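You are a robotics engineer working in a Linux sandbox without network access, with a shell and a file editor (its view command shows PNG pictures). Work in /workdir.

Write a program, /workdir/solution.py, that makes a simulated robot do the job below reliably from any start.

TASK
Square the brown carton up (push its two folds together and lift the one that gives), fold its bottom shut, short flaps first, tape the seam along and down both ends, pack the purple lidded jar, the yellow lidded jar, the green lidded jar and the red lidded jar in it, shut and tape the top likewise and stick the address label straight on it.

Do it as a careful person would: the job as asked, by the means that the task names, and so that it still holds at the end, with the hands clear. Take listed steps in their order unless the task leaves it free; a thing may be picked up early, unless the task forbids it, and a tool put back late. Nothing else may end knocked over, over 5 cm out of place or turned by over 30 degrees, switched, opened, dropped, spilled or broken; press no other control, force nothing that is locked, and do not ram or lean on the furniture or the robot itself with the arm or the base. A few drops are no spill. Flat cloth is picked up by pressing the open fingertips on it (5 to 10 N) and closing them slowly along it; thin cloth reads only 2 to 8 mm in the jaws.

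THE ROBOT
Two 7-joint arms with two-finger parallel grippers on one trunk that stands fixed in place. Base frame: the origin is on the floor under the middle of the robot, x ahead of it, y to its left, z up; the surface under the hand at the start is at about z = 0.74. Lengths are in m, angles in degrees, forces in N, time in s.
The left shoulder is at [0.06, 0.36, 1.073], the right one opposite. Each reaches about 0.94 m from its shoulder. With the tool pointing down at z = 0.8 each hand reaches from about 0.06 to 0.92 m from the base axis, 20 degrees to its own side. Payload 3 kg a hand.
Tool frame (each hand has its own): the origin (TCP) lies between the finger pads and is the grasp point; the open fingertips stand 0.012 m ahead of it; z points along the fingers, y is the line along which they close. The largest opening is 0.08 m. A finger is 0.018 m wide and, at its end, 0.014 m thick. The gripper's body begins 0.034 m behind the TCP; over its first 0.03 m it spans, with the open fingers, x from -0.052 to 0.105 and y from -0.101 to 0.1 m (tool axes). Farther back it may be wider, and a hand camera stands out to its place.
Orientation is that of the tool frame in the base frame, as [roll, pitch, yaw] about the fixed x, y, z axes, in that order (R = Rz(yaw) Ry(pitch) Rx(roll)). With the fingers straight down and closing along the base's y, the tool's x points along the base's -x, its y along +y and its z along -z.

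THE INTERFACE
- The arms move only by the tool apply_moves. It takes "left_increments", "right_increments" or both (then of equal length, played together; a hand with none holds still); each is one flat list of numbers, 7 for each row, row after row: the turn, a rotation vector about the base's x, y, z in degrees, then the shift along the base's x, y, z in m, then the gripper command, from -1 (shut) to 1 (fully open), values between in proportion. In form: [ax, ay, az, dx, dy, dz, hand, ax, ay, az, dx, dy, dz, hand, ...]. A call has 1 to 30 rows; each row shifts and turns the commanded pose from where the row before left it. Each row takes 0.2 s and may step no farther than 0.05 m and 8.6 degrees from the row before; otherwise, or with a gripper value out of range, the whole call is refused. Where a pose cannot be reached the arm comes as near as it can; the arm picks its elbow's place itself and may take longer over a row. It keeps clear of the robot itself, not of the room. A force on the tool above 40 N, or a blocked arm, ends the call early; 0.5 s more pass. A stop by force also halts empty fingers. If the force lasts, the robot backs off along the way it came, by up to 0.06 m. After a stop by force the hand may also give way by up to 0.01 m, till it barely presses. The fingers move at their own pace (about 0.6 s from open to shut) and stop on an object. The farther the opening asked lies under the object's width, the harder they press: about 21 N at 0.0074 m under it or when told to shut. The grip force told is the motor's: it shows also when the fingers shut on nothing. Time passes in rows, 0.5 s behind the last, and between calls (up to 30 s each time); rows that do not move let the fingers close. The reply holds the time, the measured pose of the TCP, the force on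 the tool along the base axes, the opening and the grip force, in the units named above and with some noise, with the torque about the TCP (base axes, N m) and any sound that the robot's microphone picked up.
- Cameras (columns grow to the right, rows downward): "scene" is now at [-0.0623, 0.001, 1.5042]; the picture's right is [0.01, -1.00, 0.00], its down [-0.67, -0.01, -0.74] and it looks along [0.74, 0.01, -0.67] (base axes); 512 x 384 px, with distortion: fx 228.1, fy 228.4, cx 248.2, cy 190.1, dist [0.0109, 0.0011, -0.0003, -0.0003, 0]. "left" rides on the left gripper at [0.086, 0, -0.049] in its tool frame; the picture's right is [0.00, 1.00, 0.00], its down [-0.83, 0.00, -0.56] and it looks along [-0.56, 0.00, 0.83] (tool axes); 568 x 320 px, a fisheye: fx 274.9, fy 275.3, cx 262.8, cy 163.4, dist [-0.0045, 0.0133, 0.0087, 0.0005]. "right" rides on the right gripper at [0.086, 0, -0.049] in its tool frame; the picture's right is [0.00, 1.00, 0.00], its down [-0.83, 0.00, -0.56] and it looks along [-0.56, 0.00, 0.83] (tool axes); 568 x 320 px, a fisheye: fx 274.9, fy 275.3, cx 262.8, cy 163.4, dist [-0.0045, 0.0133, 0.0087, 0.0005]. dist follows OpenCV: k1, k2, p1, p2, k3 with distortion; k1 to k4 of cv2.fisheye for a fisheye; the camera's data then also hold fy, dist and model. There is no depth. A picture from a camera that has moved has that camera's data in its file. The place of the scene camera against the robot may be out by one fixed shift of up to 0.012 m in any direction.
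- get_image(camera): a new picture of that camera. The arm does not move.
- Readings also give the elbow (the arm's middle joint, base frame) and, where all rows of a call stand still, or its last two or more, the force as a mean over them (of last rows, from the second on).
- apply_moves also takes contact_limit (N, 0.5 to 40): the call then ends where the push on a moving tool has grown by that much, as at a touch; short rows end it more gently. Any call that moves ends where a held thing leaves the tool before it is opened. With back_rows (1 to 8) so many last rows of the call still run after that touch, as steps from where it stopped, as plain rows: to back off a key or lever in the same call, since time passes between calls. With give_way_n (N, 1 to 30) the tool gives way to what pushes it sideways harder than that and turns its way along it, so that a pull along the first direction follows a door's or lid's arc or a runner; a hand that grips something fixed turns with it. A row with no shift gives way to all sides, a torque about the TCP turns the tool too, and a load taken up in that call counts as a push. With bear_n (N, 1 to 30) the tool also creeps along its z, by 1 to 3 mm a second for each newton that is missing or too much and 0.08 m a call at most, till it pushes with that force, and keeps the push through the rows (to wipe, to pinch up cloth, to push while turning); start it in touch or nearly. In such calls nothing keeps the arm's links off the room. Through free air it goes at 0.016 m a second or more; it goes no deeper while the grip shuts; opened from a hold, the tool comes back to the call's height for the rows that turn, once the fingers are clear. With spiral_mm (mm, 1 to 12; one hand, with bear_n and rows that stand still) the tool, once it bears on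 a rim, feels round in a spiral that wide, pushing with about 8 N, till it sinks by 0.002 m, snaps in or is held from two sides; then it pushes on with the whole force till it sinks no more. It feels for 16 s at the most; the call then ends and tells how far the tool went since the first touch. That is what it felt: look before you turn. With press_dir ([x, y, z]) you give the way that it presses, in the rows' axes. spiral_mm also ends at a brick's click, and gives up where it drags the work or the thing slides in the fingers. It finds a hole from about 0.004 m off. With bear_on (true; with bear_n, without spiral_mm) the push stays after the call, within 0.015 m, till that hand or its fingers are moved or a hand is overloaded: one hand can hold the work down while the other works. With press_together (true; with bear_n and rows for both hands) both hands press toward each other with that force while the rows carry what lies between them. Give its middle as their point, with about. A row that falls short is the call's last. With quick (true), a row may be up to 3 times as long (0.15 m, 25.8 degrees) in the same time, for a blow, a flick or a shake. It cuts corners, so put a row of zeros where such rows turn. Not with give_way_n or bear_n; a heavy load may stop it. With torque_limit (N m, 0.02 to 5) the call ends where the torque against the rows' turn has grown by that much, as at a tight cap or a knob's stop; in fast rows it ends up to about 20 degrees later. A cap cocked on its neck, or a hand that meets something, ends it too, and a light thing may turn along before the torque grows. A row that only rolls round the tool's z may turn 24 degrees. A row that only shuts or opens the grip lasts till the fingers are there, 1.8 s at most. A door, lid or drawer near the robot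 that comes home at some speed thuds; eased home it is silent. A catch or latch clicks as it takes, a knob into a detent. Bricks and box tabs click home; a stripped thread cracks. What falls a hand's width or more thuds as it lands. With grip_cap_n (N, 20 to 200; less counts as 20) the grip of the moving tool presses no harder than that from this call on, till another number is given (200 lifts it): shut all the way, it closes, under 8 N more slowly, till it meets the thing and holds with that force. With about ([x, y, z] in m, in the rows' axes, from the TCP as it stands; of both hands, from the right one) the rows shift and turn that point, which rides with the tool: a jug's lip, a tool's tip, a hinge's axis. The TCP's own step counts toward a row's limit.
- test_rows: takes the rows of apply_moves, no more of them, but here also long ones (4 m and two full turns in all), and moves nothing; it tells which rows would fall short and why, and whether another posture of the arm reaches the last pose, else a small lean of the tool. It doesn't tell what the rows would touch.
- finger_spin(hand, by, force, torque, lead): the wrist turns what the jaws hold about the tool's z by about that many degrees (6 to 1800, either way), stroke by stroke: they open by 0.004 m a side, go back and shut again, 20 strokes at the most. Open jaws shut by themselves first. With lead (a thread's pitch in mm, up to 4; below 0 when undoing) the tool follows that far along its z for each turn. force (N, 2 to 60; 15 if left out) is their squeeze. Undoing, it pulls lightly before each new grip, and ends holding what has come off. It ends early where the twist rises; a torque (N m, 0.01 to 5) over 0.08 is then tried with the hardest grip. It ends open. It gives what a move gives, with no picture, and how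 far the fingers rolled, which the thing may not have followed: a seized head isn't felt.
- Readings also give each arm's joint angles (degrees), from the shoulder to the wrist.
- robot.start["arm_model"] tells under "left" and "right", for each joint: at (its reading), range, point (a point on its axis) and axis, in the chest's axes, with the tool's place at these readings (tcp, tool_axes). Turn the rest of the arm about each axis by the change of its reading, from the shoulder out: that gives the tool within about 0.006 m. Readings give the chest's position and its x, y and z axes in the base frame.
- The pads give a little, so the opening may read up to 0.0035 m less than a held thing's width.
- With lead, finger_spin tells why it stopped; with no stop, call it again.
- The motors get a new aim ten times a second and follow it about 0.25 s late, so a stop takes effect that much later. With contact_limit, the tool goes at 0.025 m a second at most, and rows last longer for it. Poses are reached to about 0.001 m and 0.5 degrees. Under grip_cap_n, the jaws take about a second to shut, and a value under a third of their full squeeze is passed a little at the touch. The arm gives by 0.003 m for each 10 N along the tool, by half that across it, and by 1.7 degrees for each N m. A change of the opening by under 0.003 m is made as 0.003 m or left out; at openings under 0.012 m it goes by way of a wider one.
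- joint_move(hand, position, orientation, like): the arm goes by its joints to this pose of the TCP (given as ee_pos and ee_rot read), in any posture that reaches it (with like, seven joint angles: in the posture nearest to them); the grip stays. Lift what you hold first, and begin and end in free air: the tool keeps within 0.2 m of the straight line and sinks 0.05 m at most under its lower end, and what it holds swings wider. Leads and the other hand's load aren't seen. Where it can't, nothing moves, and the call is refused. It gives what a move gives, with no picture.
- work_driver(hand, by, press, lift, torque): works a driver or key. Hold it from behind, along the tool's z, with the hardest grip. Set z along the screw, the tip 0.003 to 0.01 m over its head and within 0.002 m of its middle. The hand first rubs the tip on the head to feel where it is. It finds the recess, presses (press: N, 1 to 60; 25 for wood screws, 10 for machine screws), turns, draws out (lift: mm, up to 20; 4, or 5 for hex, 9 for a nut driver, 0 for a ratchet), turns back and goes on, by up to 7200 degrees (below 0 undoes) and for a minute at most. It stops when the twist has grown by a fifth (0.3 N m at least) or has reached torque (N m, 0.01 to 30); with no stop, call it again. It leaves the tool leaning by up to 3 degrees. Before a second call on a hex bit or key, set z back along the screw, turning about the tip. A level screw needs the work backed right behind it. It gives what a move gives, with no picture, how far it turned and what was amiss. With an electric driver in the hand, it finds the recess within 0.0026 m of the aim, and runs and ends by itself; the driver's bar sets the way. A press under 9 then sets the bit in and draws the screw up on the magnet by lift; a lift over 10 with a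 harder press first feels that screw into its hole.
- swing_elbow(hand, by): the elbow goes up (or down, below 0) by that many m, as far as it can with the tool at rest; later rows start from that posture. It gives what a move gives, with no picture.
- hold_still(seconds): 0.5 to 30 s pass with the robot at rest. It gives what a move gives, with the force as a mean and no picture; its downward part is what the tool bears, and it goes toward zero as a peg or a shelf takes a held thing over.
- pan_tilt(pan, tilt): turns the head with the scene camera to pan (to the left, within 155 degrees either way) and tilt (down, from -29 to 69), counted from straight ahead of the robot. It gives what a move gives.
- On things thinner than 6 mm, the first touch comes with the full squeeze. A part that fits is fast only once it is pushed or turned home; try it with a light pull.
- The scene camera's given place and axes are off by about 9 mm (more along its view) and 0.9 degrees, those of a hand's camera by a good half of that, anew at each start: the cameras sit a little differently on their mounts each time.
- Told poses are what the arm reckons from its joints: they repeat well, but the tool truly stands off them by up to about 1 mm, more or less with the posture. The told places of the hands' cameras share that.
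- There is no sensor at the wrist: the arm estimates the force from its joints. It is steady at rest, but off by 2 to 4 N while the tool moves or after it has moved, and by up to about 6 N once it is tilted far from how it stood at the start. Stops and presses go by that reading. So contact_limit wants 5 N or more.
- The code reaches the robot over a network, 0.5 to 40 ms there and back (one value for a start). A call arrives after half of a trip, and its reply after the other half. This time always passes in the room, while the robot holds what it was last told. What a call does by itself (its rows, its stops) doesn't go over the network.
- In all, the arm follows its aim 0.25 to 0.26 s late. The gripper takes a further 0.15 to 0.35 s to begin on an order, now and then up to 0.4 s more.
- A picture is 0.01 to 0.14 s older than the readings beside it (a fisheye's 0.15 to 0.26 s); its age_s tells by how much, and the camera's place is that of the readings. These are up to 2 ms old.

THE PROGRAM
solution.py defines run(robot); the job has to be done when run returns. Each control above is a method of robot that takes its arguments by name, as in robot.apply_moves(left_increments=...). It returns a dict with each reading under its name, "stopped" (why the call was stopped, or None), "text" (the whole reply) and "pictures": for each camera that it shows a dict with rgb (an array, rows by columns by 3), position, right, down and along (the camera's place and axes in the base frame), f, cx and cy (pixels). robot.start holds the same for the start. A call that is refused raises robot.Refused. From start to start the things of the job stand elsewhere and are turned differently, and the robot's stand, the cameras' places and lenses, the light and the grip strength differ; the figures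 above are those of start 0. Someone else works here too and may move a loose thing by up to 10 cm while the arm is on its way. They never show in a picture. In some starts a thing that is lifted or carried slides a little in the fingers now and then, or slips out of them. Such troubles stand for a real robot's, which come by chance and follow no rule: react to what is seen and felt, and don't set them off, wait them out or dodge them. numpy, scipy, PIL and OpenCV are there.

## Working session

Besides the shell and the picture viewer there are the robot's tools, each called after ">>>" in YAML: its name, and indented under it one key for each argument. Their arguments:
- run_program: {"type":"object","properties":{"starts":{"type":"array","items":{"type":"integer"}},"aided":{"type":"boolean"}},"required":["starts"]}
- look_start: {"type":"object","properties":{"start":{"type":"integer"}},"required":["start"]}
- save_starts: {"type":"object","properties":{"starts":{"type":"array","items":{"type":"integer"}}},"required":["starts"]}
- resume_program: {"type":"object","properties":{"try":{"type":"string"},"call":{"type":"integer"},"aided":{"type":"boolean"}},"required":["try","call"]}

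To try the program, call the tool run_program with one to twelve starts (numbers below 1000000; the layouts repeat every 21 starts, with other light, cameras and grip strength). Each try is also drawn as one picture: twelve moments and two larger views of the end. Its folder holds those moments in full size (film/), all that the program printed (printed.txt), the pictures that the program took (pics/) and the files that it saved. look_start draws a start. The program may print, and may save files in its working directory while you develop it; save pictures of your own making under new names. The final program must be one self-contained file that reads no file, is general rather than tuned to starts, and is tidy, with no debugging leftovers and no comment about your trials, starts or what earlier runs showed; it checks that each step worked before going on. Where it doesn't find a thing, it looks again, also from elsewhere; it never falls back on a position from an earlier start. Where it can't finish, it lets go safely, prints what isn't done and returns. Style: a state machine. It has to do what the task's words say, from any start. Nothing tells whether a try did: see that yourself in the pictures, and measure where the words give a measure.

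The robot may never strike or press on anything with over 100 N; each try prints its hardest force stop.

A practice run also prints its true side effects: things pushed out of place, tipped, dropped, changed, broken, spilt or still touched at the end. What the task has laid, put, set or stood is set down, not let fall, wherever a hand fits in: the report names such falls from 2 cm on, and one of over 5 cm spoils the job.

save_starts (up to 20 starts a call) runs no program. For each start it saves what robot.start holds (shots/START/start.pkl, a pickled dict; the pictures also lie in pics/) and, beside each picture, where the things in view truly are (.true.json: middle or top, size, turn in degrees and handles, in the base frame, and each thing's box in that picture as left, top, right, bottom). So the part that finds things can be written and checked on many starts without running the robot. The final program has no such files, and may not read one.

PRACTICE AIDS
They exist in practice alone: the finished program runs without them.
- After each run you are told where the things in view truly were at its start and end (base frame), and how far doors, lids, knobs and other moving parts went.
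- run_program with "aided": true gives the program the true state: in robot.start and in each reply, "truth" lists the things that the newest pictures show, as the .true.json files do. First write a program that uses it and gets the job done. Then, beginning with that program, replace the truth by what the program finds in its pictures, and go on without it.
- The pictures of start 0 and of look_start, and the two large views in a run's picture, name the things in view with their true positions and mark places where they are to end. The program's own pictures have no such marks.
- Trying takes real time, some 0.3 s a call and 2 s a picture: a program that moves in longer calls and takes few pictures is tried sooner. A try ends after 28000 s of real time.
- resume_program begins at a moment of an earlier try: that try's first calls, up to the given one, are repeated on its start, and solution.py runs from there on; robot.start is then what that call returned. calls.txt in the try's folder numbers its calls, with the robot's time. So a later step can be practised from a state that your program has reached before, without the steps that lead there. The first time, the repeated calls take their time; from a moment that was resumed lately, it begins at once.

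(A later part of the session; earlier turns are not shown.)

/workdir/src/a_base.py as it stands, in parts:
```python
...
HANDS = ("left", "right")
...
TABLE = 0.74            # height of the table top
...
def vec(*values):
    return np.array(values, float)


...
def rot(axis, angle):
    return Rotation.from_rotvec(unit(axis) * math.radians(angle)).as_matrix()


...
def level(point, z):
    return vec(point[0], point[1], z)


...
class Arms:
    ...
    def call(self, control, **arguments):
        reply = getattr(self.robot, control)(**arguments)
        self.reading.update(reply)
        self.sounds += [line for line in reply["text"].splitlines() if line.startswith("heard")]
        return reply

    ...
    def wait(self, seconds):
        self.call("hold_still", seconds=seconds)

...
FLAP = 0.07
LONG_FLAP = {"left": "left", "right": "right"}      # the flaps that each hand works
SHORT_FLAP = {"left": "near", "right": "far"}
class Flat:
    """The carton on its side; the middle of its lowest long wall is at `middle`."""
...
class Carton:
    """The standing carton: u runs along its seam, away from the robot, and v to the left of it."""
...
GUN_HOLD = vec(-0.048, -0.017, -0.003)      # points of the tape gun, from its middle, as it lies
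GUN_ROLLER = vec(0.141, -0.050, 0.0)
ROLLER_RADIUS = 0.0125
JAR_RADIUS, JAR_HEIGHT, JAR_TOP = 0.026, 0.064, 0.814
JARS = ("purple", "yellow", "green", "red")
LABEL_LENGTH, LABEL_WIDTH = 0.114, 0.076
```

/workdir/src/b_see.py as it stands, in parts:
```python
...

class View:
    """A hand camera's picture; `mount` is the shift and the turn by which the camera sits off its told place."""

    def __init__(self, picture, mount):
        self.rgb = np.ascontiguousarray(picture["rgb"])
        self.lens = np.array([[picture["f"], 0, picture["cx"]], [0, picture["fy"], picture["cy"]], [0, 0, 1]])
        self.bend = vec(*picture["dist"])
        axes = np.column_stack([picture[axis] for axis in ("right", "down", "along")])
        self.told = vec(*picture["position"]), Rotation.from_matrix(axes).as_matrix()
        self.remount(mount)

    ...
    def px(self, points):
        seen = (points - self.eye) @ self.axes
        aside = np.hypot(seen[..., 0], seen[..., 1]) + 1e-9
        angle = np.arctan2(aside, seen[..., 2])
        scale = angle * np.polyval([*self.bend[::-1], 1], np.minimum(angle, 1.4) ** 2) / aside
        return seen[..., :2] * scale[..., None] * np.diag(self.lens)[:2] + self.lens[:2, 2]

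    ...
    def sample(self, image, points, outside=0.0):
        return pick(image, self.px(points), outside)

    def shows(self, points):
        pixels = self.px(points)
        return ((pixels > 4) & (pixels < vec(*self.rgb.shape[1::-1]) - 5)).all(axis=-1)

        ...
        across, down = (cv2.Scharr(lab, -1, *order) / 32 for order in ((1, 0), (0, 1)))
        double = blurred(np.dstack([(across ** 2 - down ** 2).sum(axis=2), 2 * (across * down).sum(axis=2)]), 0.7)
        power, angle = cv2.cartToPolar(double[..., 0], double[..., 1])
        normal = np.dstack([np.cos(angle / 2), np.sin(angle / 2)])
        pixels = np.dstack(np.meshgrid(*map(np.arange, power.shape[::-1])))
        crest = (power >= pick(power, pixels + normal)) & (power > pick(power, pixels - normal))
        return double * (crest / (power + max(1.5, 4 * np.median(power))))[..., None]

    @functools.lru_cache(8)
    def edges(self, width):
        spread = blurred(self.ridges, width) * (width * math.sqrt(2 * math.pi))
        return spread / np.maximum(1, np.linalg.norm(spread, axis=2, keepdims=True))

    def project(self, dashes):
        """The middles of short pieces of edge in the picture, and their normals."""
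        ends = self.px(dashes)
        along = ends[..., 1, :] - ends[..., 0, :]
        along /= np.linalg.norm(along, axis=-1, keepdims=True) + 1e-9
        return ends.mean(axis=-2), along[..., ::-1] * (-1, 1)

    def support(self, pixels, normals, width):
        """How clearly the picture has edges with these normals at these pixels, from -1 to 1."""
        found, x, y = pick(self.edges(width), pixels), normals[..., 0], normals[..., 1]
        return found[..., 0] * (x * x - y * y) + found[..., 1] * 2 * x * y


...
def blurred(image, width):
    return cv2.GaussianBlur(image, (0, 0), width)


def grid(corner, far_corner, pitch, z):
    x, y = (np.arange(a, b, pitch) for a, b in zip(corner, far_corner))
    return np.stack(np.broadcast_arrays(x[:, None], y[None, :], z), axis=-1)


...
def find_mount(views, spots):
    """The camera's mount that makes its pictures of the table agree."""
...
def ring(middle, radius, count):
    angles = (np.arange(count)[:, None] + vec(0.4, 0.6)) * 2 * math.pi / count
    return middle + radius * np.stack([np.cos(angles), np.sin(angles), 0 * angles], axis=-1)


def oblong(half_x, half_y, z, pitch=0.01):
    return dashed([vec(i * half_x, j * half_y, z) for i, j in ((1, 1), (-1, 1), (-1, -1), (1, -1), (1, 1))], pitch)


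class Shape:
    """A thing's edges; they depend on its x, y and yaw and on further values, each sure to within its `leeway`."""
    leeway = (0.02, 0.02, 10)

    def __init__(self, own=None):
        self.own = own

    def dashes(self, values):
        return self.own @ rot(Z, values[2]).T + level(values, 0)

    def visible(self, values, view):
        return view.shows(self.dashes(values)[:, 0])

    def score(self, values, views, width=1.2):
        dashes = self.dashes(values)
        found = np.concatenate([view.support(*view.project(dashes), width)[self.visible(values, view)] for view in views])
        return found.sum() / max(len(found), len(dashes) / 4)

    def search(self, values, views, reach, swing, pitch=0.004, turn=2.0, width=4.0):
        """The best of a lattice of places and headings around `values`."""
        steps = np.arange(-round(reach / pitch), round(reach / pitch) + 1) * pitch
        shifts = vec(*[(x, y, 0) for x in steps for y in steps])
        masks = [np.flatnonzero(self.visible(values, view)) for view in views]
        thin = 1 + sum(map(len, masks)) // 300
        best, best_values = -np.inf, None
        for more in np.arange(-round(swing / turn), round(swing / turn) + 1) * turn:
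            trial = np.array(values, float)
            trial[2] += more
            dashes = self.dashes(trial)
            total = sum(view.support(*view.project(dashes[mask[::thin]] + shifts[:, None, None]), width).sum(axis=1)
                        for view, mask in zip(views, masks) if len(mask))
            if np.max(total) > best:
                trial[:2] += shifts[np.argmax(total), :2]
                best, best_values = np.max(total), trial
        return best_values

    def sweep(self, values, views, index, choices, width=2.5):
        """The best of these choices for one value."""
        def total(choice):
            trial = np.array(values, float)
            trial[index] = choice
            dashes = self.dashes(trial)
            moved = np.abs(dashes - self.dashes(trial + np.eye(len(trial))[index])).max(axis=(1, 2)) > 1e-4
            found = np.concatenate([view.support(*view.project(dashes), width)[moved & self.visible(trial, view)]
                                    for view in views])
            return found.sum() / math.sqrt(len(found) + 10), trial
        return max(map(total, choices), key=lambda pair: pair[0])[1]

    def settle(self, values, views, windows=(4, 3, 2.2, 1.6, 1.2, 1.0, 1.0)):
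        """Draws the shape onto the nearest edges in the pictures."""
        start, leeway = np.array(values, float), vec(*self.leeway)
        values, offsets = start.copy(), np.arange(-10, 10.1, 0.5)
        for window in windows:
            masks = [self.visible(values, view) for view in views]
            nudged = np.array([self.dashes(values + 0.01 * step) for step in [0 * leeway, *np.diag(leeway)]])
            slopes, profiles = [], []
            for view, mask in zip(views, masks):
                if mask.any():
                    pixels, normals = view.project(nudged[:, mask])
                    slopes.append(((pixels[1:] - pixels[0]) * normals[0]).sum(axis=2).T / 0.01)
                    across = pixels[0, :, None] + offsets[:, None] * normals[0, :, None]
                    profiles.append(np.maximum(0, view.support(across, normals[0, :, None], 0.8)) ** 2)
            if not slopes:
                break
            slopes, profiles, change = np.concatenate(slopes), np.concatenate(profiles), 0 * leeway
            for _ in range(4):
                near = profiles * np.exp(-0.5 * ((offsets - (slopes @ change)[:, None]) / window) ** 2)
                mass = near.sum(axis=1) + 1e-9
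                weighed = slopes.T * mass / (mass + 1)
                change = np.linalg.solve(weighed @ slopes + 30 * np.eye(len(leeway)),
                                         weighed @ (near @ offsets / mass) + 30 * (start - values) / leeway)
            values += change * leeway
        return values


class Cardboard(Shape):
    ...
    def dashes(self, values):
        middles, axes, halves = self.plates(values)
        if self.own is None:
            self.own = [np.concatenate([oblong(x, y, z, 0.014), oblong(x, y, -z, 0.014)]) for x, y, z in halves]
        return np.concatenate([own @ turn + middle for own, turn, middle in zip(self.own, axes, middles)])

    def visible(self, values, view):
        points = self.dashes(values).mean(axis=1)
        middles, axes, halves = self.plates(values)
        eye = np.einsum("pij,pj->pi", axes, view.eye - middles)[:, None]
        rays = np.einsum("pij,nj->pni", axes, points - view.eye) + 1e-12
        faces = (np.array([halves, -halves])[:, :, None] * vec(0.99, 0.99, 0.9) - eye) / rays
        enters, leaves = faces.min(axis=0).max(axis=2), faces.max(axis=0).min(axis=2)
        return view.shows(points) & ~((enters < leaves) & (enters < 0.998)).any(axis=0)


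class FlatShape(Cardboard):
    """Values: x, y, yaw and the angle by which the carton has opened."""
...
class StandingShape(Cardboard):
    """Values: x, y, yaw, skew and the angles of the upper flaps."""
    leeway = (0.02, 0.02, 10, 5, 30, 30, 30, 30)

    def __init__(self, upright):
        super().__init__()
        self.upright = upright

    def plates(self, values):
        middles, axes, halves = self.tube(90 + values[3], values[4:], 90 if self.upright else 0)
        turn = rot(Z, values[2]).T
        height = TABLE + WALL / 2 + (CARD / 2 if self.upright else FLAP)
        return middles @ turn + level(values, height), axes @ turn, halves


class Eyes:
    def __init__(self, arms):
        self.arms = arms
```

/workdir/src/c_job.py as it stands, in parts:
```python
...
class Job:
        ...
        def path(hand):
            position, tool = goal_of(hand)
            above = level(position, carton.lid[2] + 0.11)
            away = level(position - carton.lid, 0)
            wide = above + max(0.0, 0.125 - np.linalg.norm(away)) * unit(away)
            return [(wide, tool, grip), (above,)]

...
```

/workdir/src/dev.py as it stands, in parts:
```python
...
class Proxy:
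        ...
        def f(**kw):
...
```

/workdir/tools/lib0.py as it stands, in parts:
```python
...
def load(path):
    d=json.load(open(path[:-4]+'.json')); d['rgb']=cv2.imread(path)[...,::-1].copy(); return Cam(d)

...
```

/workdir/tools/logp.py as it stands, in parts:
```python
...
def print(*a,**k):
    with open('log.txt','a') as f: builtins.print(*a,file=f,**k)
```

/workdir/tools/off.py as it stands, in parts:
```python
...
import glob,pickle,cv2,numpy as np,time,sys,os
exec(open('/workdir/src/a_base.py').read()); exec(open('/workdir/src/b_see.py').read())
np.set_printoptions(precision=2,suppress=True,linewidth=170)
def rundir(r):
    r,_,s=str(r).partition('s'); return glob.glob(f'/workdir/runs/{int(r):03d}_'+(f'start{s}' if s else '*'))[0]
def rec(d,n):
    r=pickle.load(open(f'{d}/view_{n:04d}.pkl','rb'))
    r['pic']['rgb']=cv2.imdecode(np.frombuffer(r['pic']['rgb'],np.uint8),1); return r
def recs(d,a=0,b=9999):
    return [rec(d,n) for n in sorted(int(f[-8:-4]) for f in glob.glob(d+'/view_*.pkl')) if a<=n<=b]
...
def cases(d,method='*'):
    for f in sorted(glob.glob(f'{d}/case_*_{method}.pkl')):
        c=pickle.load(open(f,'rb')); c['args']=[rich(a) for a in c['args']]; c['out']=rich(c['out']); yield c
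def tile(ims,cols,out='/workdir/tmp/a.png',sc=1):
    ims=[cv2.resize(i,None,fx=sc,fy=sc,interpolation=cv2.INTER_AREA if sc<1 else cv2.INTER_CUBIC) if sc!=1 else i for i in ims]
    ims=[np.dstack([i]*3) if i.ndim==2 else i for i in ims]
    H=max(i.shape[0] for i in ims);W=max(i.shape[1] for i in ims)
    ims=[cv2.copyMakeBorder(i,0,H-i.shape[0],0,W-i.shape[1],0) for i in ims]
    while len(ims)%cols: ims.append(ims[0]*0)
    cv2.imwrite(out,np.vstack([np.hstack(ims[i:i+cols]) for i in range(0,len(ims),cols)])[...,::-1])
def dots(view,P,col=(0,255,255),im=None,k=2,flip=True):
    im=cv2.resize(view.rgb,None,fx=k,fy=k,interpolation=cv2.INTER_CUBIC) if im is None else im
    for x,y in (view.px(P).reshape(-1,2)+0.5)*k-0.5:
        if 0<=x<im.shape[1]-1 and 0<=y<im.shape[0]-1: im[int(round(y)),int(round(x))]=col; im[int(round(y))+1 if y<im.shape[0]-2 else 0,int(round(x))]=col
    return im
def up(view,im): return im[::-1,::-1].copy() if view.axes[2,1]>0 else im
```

```bash
cd /workdir; python3 - <<'E'
s=open('src/b_see.py').read()
a=s.index('class Shape:'); b=s.index('    def settle(')
s=s[:a]+'''class Shape:
    """A thing's edges; they depend on its x, y and yaw and on further values, each known to within its `leeway`."""
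    leeway = (0.02, 0.02, 10)

    def __init__(self, outline=None, colour=None, spots=None):
        self.outline, self.colour, self.spots = outline, colour, spots

    def dashes(self, values):
        return self.outline @ rot(Z, values[2]).T + level(values, 0)

    def unhidden(self, values, view):
        return np.ones(len(self.outline), bool)

    def visible(self, values, view):
        return view.shows(self.dashes(values)[:, 0]) & self.unhidden(values, view)

    def coloured(self, values, views, shifts=np.zeros((1, 3))):
        """How well the thing's colour shows where it should, from 0 to 1."""
        if self.colour is None:
            return np.ones(len(shifts))
        spots = self.spots @ rot(Z, values[2]).T + level(values, 0) + shifts[:, None]
        return np.max([view.sample(view.tint(self.colour), spots).mean(axis=1) for view in views], axis=0)

    def score(self, values, views):
        dashes = self.dashes(values)
        found = np.concatenate([view.support(*view.project(dashes), 1.2)[self.visible(values, view)] for view in views])
        least = 0.8 * max(self.unhidden(values, view).sum() for view in views)
        return found.sum() / max(len(found), least) * min(1.0, 1.5 * self.coloured(values, views)[0])

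    def search(self, values, views, reach, swing, pitch=0.004, turn=2.0, width=4.0):
        """The best of a lattice of places and headings around `values`."""
        steps = np.arange(-round(reach / pitch), round(reach / pitch) + 1) * pitch
        shifts = vec(*[(x, y, 0) for x in steps for y in steps])
        masks = [np.flatnonzero(self.unhidden(values, view)) for view in views]
        thin = 1 + sum(map(len, masks)) // 250
        best, best_values = -np.inf, None
        for more in np.arange(-round(swing / turn), round(swing / turn) + 1) * turn:
            trial = np.array(values, float)
            trial[2] += more
            dashes = self.dashes(trial)
            total = sum(view.support(*view.project(dashes[mask[::thin]] + shifts[:, None, None]), width).sum(axis=1)
                        for view, mask in zip(views, masks)) * self.coloured(trial, views, shifts)
            if total.max() > best:
                trial[:2] += shifts[total.argmax(), :2]
                best, best_values = total.max(), trial
        return best_values

    def sweep(self, values, views, index, choices):
        """The best of these choices for one of the values, judged by the edges that it moves."""
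        step = np.eye(len(values))[index]
        moved = np.abs(self.dashes(values + step) - self.dashes(values)).max(axis=(1, 2)) > 1e-4

        def merit(trial):
            dashes = self.dashes(trial)
            found = np.concatenate([view.support(*view.project(dashes), 2.5)[moved & self.visible(trial, view)]
                                    for view in views])
            return found.sum() / math.sqrt(len(found) + 10)

        return max((values + step * (choice - values[index]) for choice in choices), key=merit)

'''+s[b:]
s=s.replace('''        if self.own is None:
            self.own = [np''','''        if self.outline is None:
            self.outline = [np''').replace("for own, turn, middle in zip(self.own, axes, middles)","for own, turn, middle in zip(self.outline, axes, middles)")
s=s.replace('''    def visible(self, values, view):
        points = self.dashes(values).mean(axis=1)''','''    def unhidden(self, values, view):
        points = self.dashes(values).mean(axis=1)''').replace("return view.shows(points) & ~((enters","return ~((enters")
s=s.replace('''    def __init__(self, picture, mount):
        self.rgb = np.ascontiguousarray(picture["rgb"])''','''    def __init__(self, picture, mount, gain=(1, 1, 1)):
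        self.rgb, self.gain = np.ascontiguousarray(picture["rgb"]), gain''')
s=s.replace('''    def project(self, dashes):''','''    @functools.lru_cache(8)
    def tint(self, colour):
        """How much each pixel is of this colour, from 0 to 1."""
        balanced = blurred(self.rgb * np.float32(self.gain) / 255, 1.0)
        hue, saturation, brightness = cv2.split(cv2.cvtColor(balanced, cv2.COLOR_RGB2HSV))
        if colour == "white":
            return np.clip(3 - saturation / 0.1, 0, 1) * (brightness > 0.5)
        middle, spread = HUES[colour]
        return np.exp(-0.5 * (((hue - middle + 180) % 360 - 180) / spread) ** 2) * np.clip(saturation / 0.12 - 1, 0, 1)

    def project(self, dashes):''')
s=s.replace('''class View:''','''WOOD = vec(205, 165, 118)       # pictures are balanced so that the table has this colour
HUES = {"purple": (315, 30), "yellow": (49, 6), "green": (110, 35), "red": (6, 10)}


class View:''')
a=s.index('class Eyes:')
s=s[:a]+'''def lid_shape(colour, top):
    return Shape(ring(top * Z, LID_RADIUS, 24), colour, ring(top * Z, 0.6 * LID_RADIUS, 8)[:, 0])


def label_shape(z):
    return Shape(oblong(LABEL_LENGTH / 2, LABEL_WIDTH / 2, z), "white", oblong(0.048, 0.03, z, 0.03)[:, 0])


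def gun_shapes():
    """The roll of tape alone and the whole gun, both about the roll's middle."""
    top = TABLE + 0.055
    roll = np.concatenate([ring(top * Z, 0.054, 32), ring(top * Z, 0.037, 24)])
    hub = ring(top * Z, 0.027, 8)[:, 0]
    handle = oblong(0.061, 0.011, top - 0.003, 0.007) + vec(-0.0915, -0.017, 0) - GUN_ROLL
    roller = ring(level(GUN_ROLLER - GUN_ROLL, top), ROLLER_RADIUS, 10)
    grip = oblong(0.03, 0.003, top)[:, 0] + vec(-0.07, -0.017, 0) - GUN_ROLL
    return Shape(roll, "red", hub), Shape(np.concatenate([roll, handle, roller]), "red", np.concatenate([hub, grip]))


class Eyes:
    """Finds the things in the hand cameras' pictures; each finder returns None where it sees none."""

    def __init__(self, arms):
        self.arms = arms
        self.mount = {h: np.zeros(6) for h in HANDS}
        self.gain = {h: np.ones(3) for h in HANDS}

    def shoot(self, *hands):
        self.arms.wait(0.5)
        return [View(self.arms.call("get_image", camera=h)["pictures"][h], self.mount[h], self.gain[h]) for h in hands]

    def calibrate(self, hand, views):
        """Learns from views of the table how the camera truly sits and what cast its colours have."""
        middle = np.mean([view.eye[1] for view in views])
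        spots = grid((0.55, middle - 0.3), (0.95, middle + 0.3), 0.0015, TABLE)
        mount, errors = find_mount(views, spots)
        near = spots[20:110:5, ::5].reshape(-1, 3)
        wood = np.median(np.concatenate([view.sample(view.rgb, near)[view.shows(near)] for view in views]), axis=0)
        self.mount[hand], self.gain[hand] = mount, WOOD / wood * wood.sum() / WOOD.sum()
        return np.sum(errors < 0.0003) > 200

    @staticmethod
    def table_edge(views):
        spots = grid((0.45, -0.5), (0.7, 0.5), 0.001, TABLE)[:, ::10]
        steps = 0
        for view in views:
            lab = view.sample(cv2.cvtColor(view.rgb.astype(np.float32) / 255, cv2.COLOR_RGB2Lab), spots, np.nan)
            steps += np.nansum(np.minimum(np.linalg.norm(lab[4:] - lab[:-4], axis=2), 20), axis=1)
        return float(spots[2 + np.argmax(steps), 0, 0])

    @staticmethod
    def flat(views, guess):
        shape, start = FlatShape(), vec(*guess.middle[:2], guess.yaw, guess.angle)
        for lattice in ((0.02, 6), (0.15, 40, 0.006, 2.5)):
            values = shape.settle(shape.search(start, views, *lattice), views)
            values = shape.settle(shape.sweep(values, views, 3, range(1, 120, 2)), views)
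            note("flat", values, shape.score(values, views))
            if shape.score(values, views) > 0.25:
                return Flat(values, values[2], values[3])
        return None

    @staticmethod
    def carton(views, guess, loose=()):
        """`loose` names the flaps whose angles may be far from the guessed ones."""
        shape = StandingShape(guess.upright)
        start = vec(*guess.lid[:2], guess.yaw, guess.skew, *(guess.flaps[flap] for flap in FLAPS))
        for lattice in ((0.024, 8), (0.13, 36, 0.006, 3.0, 6.0)):
            values = shape.settle(shape.search(start, views, *lattice), views)
            for flap in loose:
                values = shape.sweep(values, views, 4 + FLAPS.index(flap), range(-110, 91, 4))
            values = shape.settle(values, views)
            note("carton", values, shape.score(values, views))
            if shape.score(values, views) > 0.3:
                return Carton(values, values[2], guess.upright, values[3], dict(zip(FLAPS, values[4:])))
        return None

    @staticmethod
    def jar(views, colour, guess, reach):
        """The middle of a standing jar's lid, on the board or beside it."""
        found = []
        for top in (JAR_TOP, TABLE + JAR_HEIGHT):
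            shape = lid_shape(colour, top)
            values = shape.settle(shape.search(level(guess, 0), views, reach, 0), views)
            found.append((shape.score(values, views), top, values))
        score, top, values = max(found, key=lambda item: item[:2])
        note("jar", values, [f[0] for f in found], shape.coloured(values, views))
        return level(values, top) if score > 0.35 else None

    @staticmethod
    def gun(views, guess, reach):
        """The middle and the heading of the tape gun, lying with its roll upward."""
        roll, whole = gun_shapes()
        values = roll.settle(roll.search(level(guess, 0), views, reach, 0), views)
        values = whole.settle(whole.sweep(values, views, 2, range(-180, 180, 2)), views)
        note("gun", values, whole.score(values, views), whole.coloured(values, views))
        if whole.score(values, views) < 0.35:
            return None
        return level(values, 0) - rot(Z, values[2]) @ GUN_ROLL, values[2]

    @staticmethod
    def label(views, guess, yaw, reach, swing):
        shape = label_shape(guess[2])
        values = shape.settle(shape.search(vec(*guess[:2], yaw), views, reach, swing, turn=4.0), views)
        note("label", values, shape.score(values, views), shape.coloured(values, views))
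        return (level(values, guess[2]), values[2]) if shape.score(values, views) > 0.45 else None


def note(*a):
    pass
'''
open('src/b_see.py','w').write(s)
s=open('src/a_base.py').read()
s=s.replace('''LONG_FLAP = {''','''FLAPS = ("left", "right", "near", "far")
LONG_FLAP = {''').replace("GUN_ROLLER = vec","GUN_ROLL = vec(0.036, 0.0115, 0.0)\nGUN_ROLLER = vec").replace("JAR_RADIUS, JAR_HEIGHT, JAR_TOP = 0.026,","LID_RADIUS, JAR_HEIGHT, JAR_TOP = 0.025,")
open('src/a_base.py','w').write(s)
E
cat > tmp/v8.py <<'E'
import sys; sys.path.insert(0,'/workdir/tools')
import off; from off import *
N=[]; off.note=lambda *a: N.append(a)
rng=np.random.default_rng(0); big=float(sys.argv[1]); what=sys.argv[2].split(',')
def sc(): 
    o=[np.round(np.ravel(x),2).tolist() for n in N for x in n[2:]]; N.clear(); return o
for r in sys.argv[3:]:
    d=rundir(r); R=recs(d,0,20); E=Eyes(None)
    for h in HANDS: E.calibrate(h,[View(x['pic'],np.zeros(6)) for x in R if x['cam']==h])
    print(r,E.gain)
    for c in cases(d):
        m=c['method']
        if m not in what: continue
        views=[View(x['pic'],E.mount[x['cam']],E.gain[x['cam']]) for x in recs(d,c['first'],c['last']) if x['cam']!='scene']
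        t=c['out']; dx=level(rng.uniform(-1,1,2)*big,0); dy=rng.uniform(-1,1)*big*250; t0=time.time()
        if m=='flat':
            o=E.flat(views,Flat(t.middle+dx,t.yaw+dy,t.angle+rng.uniform(0,3))); e=o and (*(o.middle-t.middle)[:2]*1000,o.yaw-t.yaw,o.angle-t.angle)
        if m=='carton':
            shut=t.flaps['left']>85; loose=() if shut else FLAPS[:2] if t.flaps['left']>20 else FLAPS
            o=E.carton(views,Carton(t.lid+dx,t.yaw+dy,t.upright,0,{k:v+rng.uniform(-10,10)*(k in loose) for k,v in t.flaps.items()}),loose)
            e=o and (*(o.lid-t.lid)[:2]*1000,o.yaw-t.yaw,o.skew-t.skew,*[o.flaps[k]-t.flaps[k] for k in FLAPS])
        if m=='jar':
            o=E.jar(views,c['args'][0],t+dx,0.15); e=None if o is None else (o-level(t,0.814))*1000
        if m=='gun':
            o=E.gun(views,t[0]+dx,0.2); e=o and (*(o[0]-t[0])[:2]*1000,o[1]-t[1])
        if m=='label':
            o=E.label(views,t[0]+dx,t[1]+dy,0.12,32); e=o and (*(o[0]-t[0])[:2]*1000,o[1]-t[1])
        print('  ',c['first'],m,None if e is None else np.round(e,1),sc(),f'{time.time()-t0:.1f}s')
E
python3 tmp/v8.py 0.015 flat,carton,jar,gun,label 58s1 58s2 58s3
```

```text
58s1 {'left': array([1.02, 1.  , 0.98]), 'right': array([1.06, 0.99, 0.92])}
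   23 flat [-0.4 -0.5  0.1  0.7] [[0.56]] 0.7s
   31 flat [-0.8  0.   0.2  0.6] [[0.53]] 0.6s
   53 flat [-0.9 -0.1  0.1  0.1] [[0.47]] 0.5s
   71 carton [ 0.2  0.4  0.2 -0.4  2.2  1.3 -0.7 -1.9] [[0.49]] 1.2s
   85 carton [-0.3 -0.4  0.2 -0.5 -0.2  0.6 -0.4 -2. ] [[0.48]] 1.2s
   98 carton [-0.2 -0.5 -0.1 -0.  -0.4  0.6  1.7 -0.2] [[0.49]] 1.2s
   128 carton [ 0.2  0.3 -0.1 -0.1 -0.1 -1.2 -9.9 -6.9] [[0.45]] 0.8s
   136 gun [-0.8 -0.4 -3.5] [[0.65], [0.9800000190734863]] 0.3s
   140 gun None [[0.31], [0.3799999952316284]] 0.3s
   158 gun None [[0.08], [0.28999999165534973]] 0.2s
58s2 {'left': array([0.97, 1.02, 1.03]), 'right': array([1.05, 0.99, 0.94])}
   23 flat [-0.9 -0.3 -0.5  0.8] [[0.53]] 0.5s
   31 flat [-1.1 -0.2  0.1  1. ] [[0.51]] 0.5s
   54 flat [-1.8 -0.6  0.1  0.8] [[0.44]] 0.5s
   72 carton [-0.7 -0.2 -0.1 -0.2  2.7  2.  -1.  -1.9] [[0.42]] 1.2s
   86 carton [-0.8 -0.6 -0.1  0.2  0.6  1.7  0.  -2.1] [[0.44]] 1.1s
   99 carton [-1.  -0.7 -0.  -0.3  0.3  0.6  2.6 -0.4] [[0.41]] 1.1s
   129 carton [ -1.   -0.4  -0.5   0.   -0.8  -0.8 -10.1  -9. ] [[0.38]] 0.7s
   138 gun [-1.7  0.4 -2.6] [[0.7], [0.9900000095367432]] 0.2s
   142 gun None [[0.32], [0.3799999952316284]] 0.3s
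   185 gun [-1.6  0.3 -2.2] [[0.61], [0.9900000095367432]] 0.2s
   189 carton [ -1.   -0.5   0.   -0.1 -15.4 -15.9  -0.    0. ] [[0.4]] 0.3s
   198 carton [ -0.9  -0.4   0.1   0.1 -15.1 -17.5   0.   -0. ] [[0.41]] 0.3s
   219 carton [-1.  -0.4 -0.1  0.2  1.4  1.6  0.2 -1.4] [[0.44]] 1.2s
   233 carton [-0.7 -0.8 -0.1  0.2  0.1  0.6 -0.  -2. ] [[0.48]] 1.2s
   247 carton [-0.8 -0.6  0.   0.1  0.6  1.   2.2  2.1] [[0.54]] 1.3s
   251 jar [-0.8 -1.8  0. ] [[0.8, 0.64], [0.9200000166893005]] 0.1s
   254 jar [-0.6 -1.1  0. ] [[0.82, 0.39], [0.949999988079071]] 0.1s
   271 carton [-0.5 -0.2 -0.2  0.1  0.5  0.6  2.1  2.1] [[0.54]] 1.3s
   275 jar [ 0.  -1.7  0. ] [[0.87, 0.67], [0.9900000095367432]] 0.1s
   278 jar [-0.3 -1.8  0. ] [[0.89, 0.37], [0.9399999976158142]] 0.1s
   295 carton [-0.8 -0.7  0.1 -0.2  0.6  0.4  1.9  1.8] [[0.53]] 1.3s
   299 jar [-2.  -1.8  0. ] [[0.88, 0.82], [0.9800000190734863]] 0.1s
   302 jar [-0.1 -1.   0. ] [[0.8, 0.4], [0.9900000095367432]] 0.1s
   319 carton [-1.  -0.6  0.1 -0.1  0.7  0.8  2.1  1.9] [[0.5]] 1.3s
   323 jar [-2.5 -1.   0. ] [[0.79, 0.7], [1.0]] 0.1s
   326 jar [-0.9 -1.3  0. ] [[0.81, 0.42], [0.9900000095367432]] 0.1s
   343 carton [-1.  -0.7  0.   0.1  0.6  0.7  2.   2.2] [[0.48]] 1.3s
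   355 carton [-0.6 -0.5 -0.2  0.7  0.4  1.2  0.3 -1. ] [[0.43]] 1.3s
   368 carton [-0.8 -0.6  0.1  0.3  0.6  1.   1.   0.6] [[0.42]] 1.4s
   398 carton [-1.1 -0.8 -0.2  0.3 -0.8 -0.2 -1.1 -2. ] [[0.4]] 0.8s
   407 gun [-1.5  0.6 -2.9] [[0.71], [0.9900000095367432]] 0.3s
   410 gun [-1.4 -0.6 -1.5] [[0.65], [1.0]] 0.3s
   452 gun [-0.6 -0.4 -2.4] [[0.62], [0.9900000095367432]] 0.2s
   456 carton [ -0.7  -0.6   0.3   0.1 -14.9 -17.8  -0.    0. ] [[0.41]] 0.3s
   465 carton [ -0.7  -0.6   0.1  -0.3 -14.5 -17.9  -0.   -0. ] [[0.43]] 0.3s
   469 label [-0.2  0.  -0.4] [[0.71], [1.0]] 0.7s
   474 label [-0.2  0.4 -0.1] [[0.7], [1.0]] 0.8s
   504 carton [ -1.1  -0.8   0.2  -0.1 -14.9 -18.5  -0.   -3.7] [[0.4]] 0.3s
   507 label [-0.5  0.3 -0.4] [[0.83], [1.0]] 0.7s
58s3 {'left': array([1.01, 1.01, 0.97]), 'right': array([1.06, 0.99, 0.92])}
   23 flat [-1.3 -0.7 -0.1  0.7] [[0.53]] 0.5s
   31 flat [-1.4 -0.1 -0.4  0.4] [[0.5]] 0.5s
   54 flat [-1.5 -0.3 -0.3  0. ] [[0.44]] 0.5s
   72 carton [-0.7 -0.2  0.1 -0.   1.5  1.3 -2.1 -1.9] [[0.46]] 1.3s
   86 carton [-1.3 -0.3  0.2  0.1 -0.4  1.4 -0.4 -2.2] [[0.49]] 1.3s
   99 carton [-1.  -0.2  0.2 -0.3 -0.4  1.5  1.9 -0.2] [[0.49]] 1.3s
   129 carton [-0.6 -0.4 -0.2  0.2 -0.7 -0.2 -7.7 -7. ] [[0.47]] 0.8s
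   137 gun [-1.6 -0.3 -2.5] [[0.74], [0.9599999785423279]] 0.3s
   141 gun [-1.8 -2.2 -0.2] [[0.73], [0.9900000095367432]] 0.3s
   184 gun [-2.4  0.3 -3.1] [[0.63], [0.9599999785423279]] 0.3s
   188 carton [ -0.5  -0.6   0.4  -0.1 -17.5 -16.    0.    0. ] [[0.45]] 0.3s
   197 carton [ -0.7  -0.5   0.4  -0.1 -18.1 -16.2   0.    0. ] [[0.45]] 0.3s
   218 carton [-0.8 -0.6 -0.1  0.3  0.4  1.4 -0.4 -1.5] [[0.5]] 1.2s
   232 carton [-0.7 -0.3  0.   0.1  0.   0.4 -0.3 -1.9] [[0.5]] 1.3s
   246 carton [-0.9 -0.1  0.4 -0.4  0.2  0.2  1.   1. ] [[0.55]] 1.3s
   250 jar [-0.3 -0.3  0. ] [[0.82, 0.66], [0.9700000286102295]] 0.1s
   253 jar [-0.1  0.2  0. ] [[0.79, 0.4], [0.9900000095367432]] 0.1s
```

```bash
cd /workdir; cat > tmp/v9.py <<'E'
import sys; sys.path.insert(0,'/workdir/tools')
import off; from off import *
M=pickle.load(open('/workdir/tmp/mounts.pkl','rb'))
r='58s2'; d=rundir(r); ims=[]; roll,whole=gun_shapes()
t=[t for t in rec(d,4)['truth'] if 'gun' in t['name']][0]; v0=vec(*(vec(*t['centre'])+rot(Z,t['yaw'])@GUN_ROLL)[:2],t['yaw'])
for n in (139,143,4,16):
    v=View(rec(d,n)['pic'],M[r,'right']); w=whole.settle(v0,[v]); print(n,(w-v0)*vec(1000,1000,1),whole.score(w,[v]),roll.search(v0,[v],0.1,0)-v0,whole.sweep(v0,[v],2,range(-180,180,2))-v0)
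    im=dots(v,whole.dashes(v0),k=3); c=(v.px(level(v0,0.79)-0.03*X)*3).astype(int); im=cv2.copyMakeBorder(im,500,500,500,500,0)[c[1]+500-380:c[1]+500+380,c[0]+500-350:c[0]+500+350]; ims.append(up(v,im))
tile(ims,2)
E
python3 tmp/v9.py
```

```text
139 [-0.9  -1.09 -2.54] 0.6984575526185464 [0. 0. 0.] [ 0.  0. -1.]
143 [-1.32 -0.97 -1.28] 0.627771062409843 [0. 0. 0.] [ 0.  0. 69.]
4 [-1.02 -0.46 -1.74] 0.6736864899002789 [0. 0. 0.] [ 0.  0. -1.]
16 [-0.77 -1.41  1.93] 0.700068640453746 [0. 0. 0.] [0. 0. 1.]
```

View /workdir/tmp/a.png

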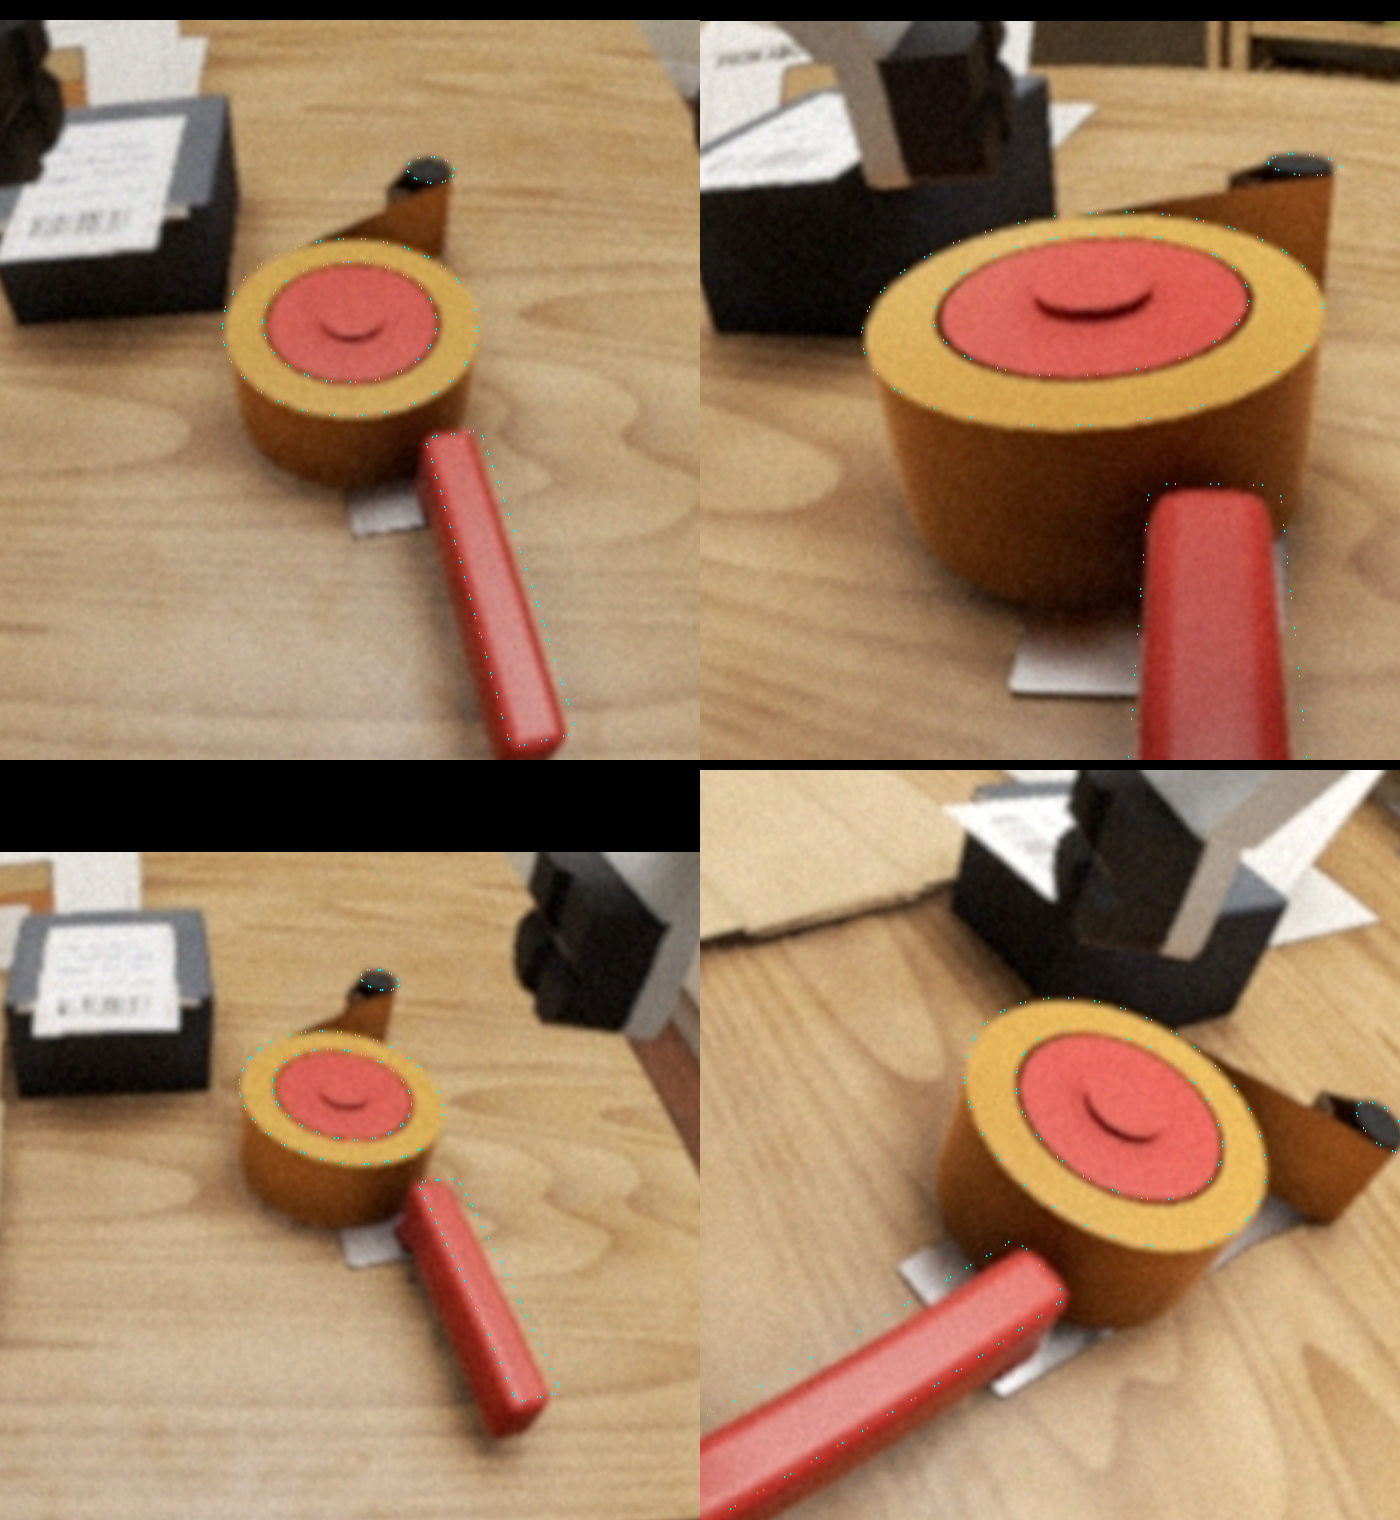

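```bash
cd /workdir; python3 - <<'E'
s=open('src/b_see.py').read()
s=s.replace("handle = oblong(0.061, 0.011, top - 0.003, 0.007) + vec(-0.0915, -0.017, 0) - GUN_ROLL","handle = oblong(0.061, 0.011, top - 0.013, 0.007) + vec(-0.0915, -0.017, 0) - GUN_ROLL")
s=s.replace("grip = oblong(0.03, 0.003, top)[:, 0] + vec(-0.07, -0.017, 0) - GUN_ROLL","grip = oblong(0.02, 0.003, top - 0.01)[:, 0] + vec(-0.06, -0.017, 0) - GUN_ROLL")
s=s.replace("roller = ring(level(GUN_ROLLER - GUN_ROLL, top), ROLLER_RADIUS, 10)","roller = ring(level(GUN_ROLLER - GUN_ROLL, top) + 0.0015 * Y, 0.0115, 10)")
s=s.replace("return found.sum() / math.sqrt(len(found) + 10)","return found.sum() / math.sqrt(len(found) + 10) * self.coloured(trial, views)[0] ** 2")
s=s.replace('''    def __init__(self, upright):
        super().__init__()
        self.upright = upright
''','''    def __init__(self, upright, shut):
        super().__init__()
        self.upright = upright
        self.leeway = (0.02, 0.02, 10, 5) + (0.01 if shut else 30,) * 4
''').replace('''    leeway = (0.02, 0.02, 10, 5, 30, 30, 30, 30)
''','').replace("shape = StandingShape(guess.upright)","shape = StandingShape(guess.upright, min(guess.flaps.values()) > 85)")
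open('src/b_see.py','w').write(s)
E
python3 tmp/v8.py 0.015 gun 58s1 58s2 58s3; python3 tmp/v8.py 0.1 flat,carton,jar,gun,label 58s2 58s3
```

```text
58s1 {'left': array([1.02, 1.  , 0.98]), 'right': array([1.06, 0.99, 0.92])}
   136 gun [ 0.1 -2.  -0.6] [[0.7], [0.9800000190734863]] 0.4s
   140 gun [-0.8 -1.7 -1. ] [[0.67], [1.0]] 0.3s
   158 gun None [[0.09], [0.2800000011920929]] 0.2s
58s2 {'left': array([0.97, 1.02, 1.03]), 'right': array([1.05, 0.99, 0.94])}
   138 gun [-1.5 -0.2 -1.7] [[0.7], [0.9900000095367432]] 0.3s
   142 gun [-1.5 -0.6 -0.5] [[0.69], [0.9900000095367432]] 0.2s
   185 gun [-1.2 -1.  -0.4] [[0.69], [0.9900000095367432]] 0.2s
   407 gun [-1.4  0.1 -2.1] [[0.73], [0.9900000095367432]] 0.2s
   410 gun [-1.1 -0.8 -0.8] [[0.7], [1.0]] 0.2s
   452 gun [-0.2 -1.8 -0.5] [[0.68], [0.9900000095367432]] 0.2s
58s3 {'left': array([1.01, 1.01, 0.97]), 'right': array([1.06, 0.99, 0.92])}
   137 gun [-1.5 -0.8 -1.8] [[0.73], [0.9700000286102295]] 0.3s
   141 gun [-1.9 -1.7 -0.7] [[0.74], [0.9900000095367432]] 0.2s
   184 gun [-1.7 -1.6 -0.1] [[0.69], [0.9700000286102295]] 0.2s
58s2 {'left': array([0.97, 1.02, 1.03]), 'right': array([1.05, 0.99, 0.94])}
   23 flat [-0.9 -0.3 -0.5  0.8] [[0.05], [0.53]] 5.6s
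   31 flat [-1.1 -0.2  0.1  1. ] [[0.13], [0.51]] 5.3s
   54 flat [-1.8 -0.6  0.1  0.8] [[0.03], [0.44]] 5.3s
   72 carton [-0.7 -0.2 -0.1 -0.2  2.7  2.  -0.9 -1.9] [[0.09], [0.42]] 5.5s
   86 carton [-0.8 -0.6 -0.1  0.2  0.6  1.6  0.  -2.1] [[0.16], [0.44]] 5.0s
   99 carton [-1.  -0.7 -0.  -0.3  0.3  0.6  2.6 -0.4] [[0.16], [0.41]] 5.5s
   129 carton [12.6 -2.3  0.2 11.3 -1.6 -0.5 -8.4 -9.8] [[0.32]] 0.8s
   138 gun [-1.5 -0.2 -1.7] [[0.7], [0.9900000095367432]] 0.3s
   142 gun [-1.5 -0.6 -0.5] [[0.69], [0.9900000095367432]] 0.3s
   185 gun [-1.2 -1.  -0.4] [[0.69], [0.9900000095367432]] 0.2s
   189 carton [-1.1 -0.5 -0.  -0.2 -0.  -0.   0.   0. ] [[0.05], [0.32]] 2.8s
   198 carton [-1.  -0.5 -0.1 -0.1 -0.  -0.   0.   0. ] [[0.06], [0.34]] 3.1s
   219 carton [-1.  -0.4 -0.1  0.2  1.4  1.6  0.2 -1.4] [[0.44]] 1.2s
   233 carton [-0.7 -0.8 -0.1  0.2  0.1  0.6 -0.  -2. ] [[0.15], [0.48]] 4.7s
   247 carton [-0.8 -0.6  0.   0.1  0.6  1.   2.2  2.1] [[0.06], [0.54]] 4.7s
   251 jar [-0.8 -1.7  0. ] [[0.8, 0.64], [0.9200000166893005]] 0.1s
   254 jar [-0.6 -1.1  0. ] [[0.82, 0.39], [0.949999988079071]] 0.1s
   271 carton [-0.5 -0.2 -0.2  0.1  0.5  0.6  2.1  2.1] [[0.06], [0.54]] 4.7s
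   275 jar [ 0.  -1.7  0. ] [[0.87, 0.67], [0.9900000095367432]] 0.1s
   278 jar [-0.3 -1.8  0. ] [[0.89, 0.35], [0.9399999976158142]] 0.1s
   295 carton [-0.8 -0.7  0.1 -0.2  0.6  0.4  1.9  1.8] [[0.12], [0.53]] 4.7s
   299 jar [-1.9 -1.8  0. ] [[0.88, 0.82], [0.9800000190734863]] 0.1s
   302 jar [-0.1 -1.   0. ] [[0.8, 0.4], [0.9900000095367432]] 0.1s
   319 carton [-1.  -0.6  0.1 -0.1  0.7  0.8  2.1  1.9] [[0.12], [0.5]] 5.2s
   323 jar [-2.4 -1.   0. ] [[0.79, 0.7], [1.0]] 0.1s
   326 jar [-1.  -1.3  0. ] [[0.81, 0.42], [0.9900000095367432]] 0.1s
   343 carton [-1.  -0.7  0.   0.1  0.6  0.7  2.   2.2] [[0.48]] 1.3s
   355 carton [-0.6 -0.5 -0.2  0.7  0.4  1.2  0.3 -1. ] [[0.08], [0.43]] 5.0s
   368 carton [-0.8 -0.6  0.1  0.3  0.6  1.   1.   0.6] [[0.11], [0.42]] 4.8s
   398 carton [-1.1 -0.8 -0.2  0.3 -0.8 -0.2 -1.1 -2. ] [[0.06], [0.4]] 4.3s
   407 gun [-1.4  0.1 -2.1] [[0.73], [0.9900000095367432]] 0.3s
   410 gun [-1.1 -0.8 -0.8] [[0.7], [1.0]] 0.2s
   452 gun [-0.2 -1.8 -0.5] [[0.68], [0.9900000095367432]] 0.2s
   456 carton [-0.6 -0.8  0.4  0.2 -0.  -0.   0.   0. ] [[0.05], [0.35]] 2.9s
   465 carton [-0.7 -0.9  0.4 -0.1 -0.  -0.   0.   0. ] [[0.06], [0.35]] 2.8s
   469 label [-0.3  0.1 -0.7] [[0.71], [1.0]] 0.7s
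   474 label [-0.1  0.4 -0.2] [[0.7], [1.0]] 0.7s
   504 carton [-1.  -0.9  0.4  0.1 -0.  -0.   0.   0. ] [[0.11], [0.31]] 2.6s
   507 label [-0.6  0.3 -0.3] [[0.83], [1.0]] 0.7s
58s3 {'left': array([1.01, 1.01, 0.97]), 'right': array([1.06, 0.99, 0.92])}
   23 flat [-1.3 -0.7 -0.1  0.7] [[0.07], [0.53]] 5.8s
   31 flat [-1.4 -0.1 -0.4  0.4] [[0.15], [0.5]] 5.3s
   54 flat [-1.5 -0.3 -0.3  0. ] [[0.06], [0.44]] 5.4s
   72 carton [-0.7 -0.2  0.1 -0.   1.5  1.3 -2.1 -1.9] [[0.1], [0.46]] 5.6s
   86 carton [-1.3 -0.3  0.2  0.1 -0.4  1.4 -0.4 -2.2] [[0.06], [0.49]] 5.6s
   99 carton [-1.  -0.2  0.2 -0.3 -0.4  1.5  1.9 -0.2] [[0.05], [0.49]] 5.5s
   129 carton [-0.6 -0.4 -0.2  0.2 -0.7 -0.2 -7.7 -6.8] [[0.47]] 0.8s
   137 gun [-1.5 -0.8 -1.8] [[0.73], [0.9700000286102295]] 0.3s
   141 gun [-1.9 -1.7 -0.7] [[0.74], [0.9900000095367432]] 0.3s
   184 gun [-1.7 -1.6 -0.1] [[0.69], [0.9700000286102295]] 0.3s
   188 carton [-0.4 -0.7  0.5 -0.1 -0.  -0.   0.   0. ] [[0.37]] 0.3s
   197 carton [-0.5 -0.6  0.4 -0.2 -0.  -0.   0.   0. ] [[0.01], [0.37]] 3.4s
   218 carton [-0.8 -0.6 -0.1  0.3  0.4  1.4 -0.4 -1.5] [[0.13], [0.5]] 5.4s
   232 carton [-0.7 -0.3  0.   0.1  0.   0.4 -0.3 -1.9] [[0.19], [0.5]] 5.4s
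   246 carton [-0.9 -0.1  0.4 -0.4  0.2  0.2  1.   1. ] [[0.08], [0.55]] 5.2s
   250 jar [-0.3 -0.3  0. ] [[0.82, 0.66], [0.9700000286102295]] 0.1s
   253 jar [-0.1  0.2  0. ] [[0.79, 0.4], [0.9900000095367432]] 0.1s
```

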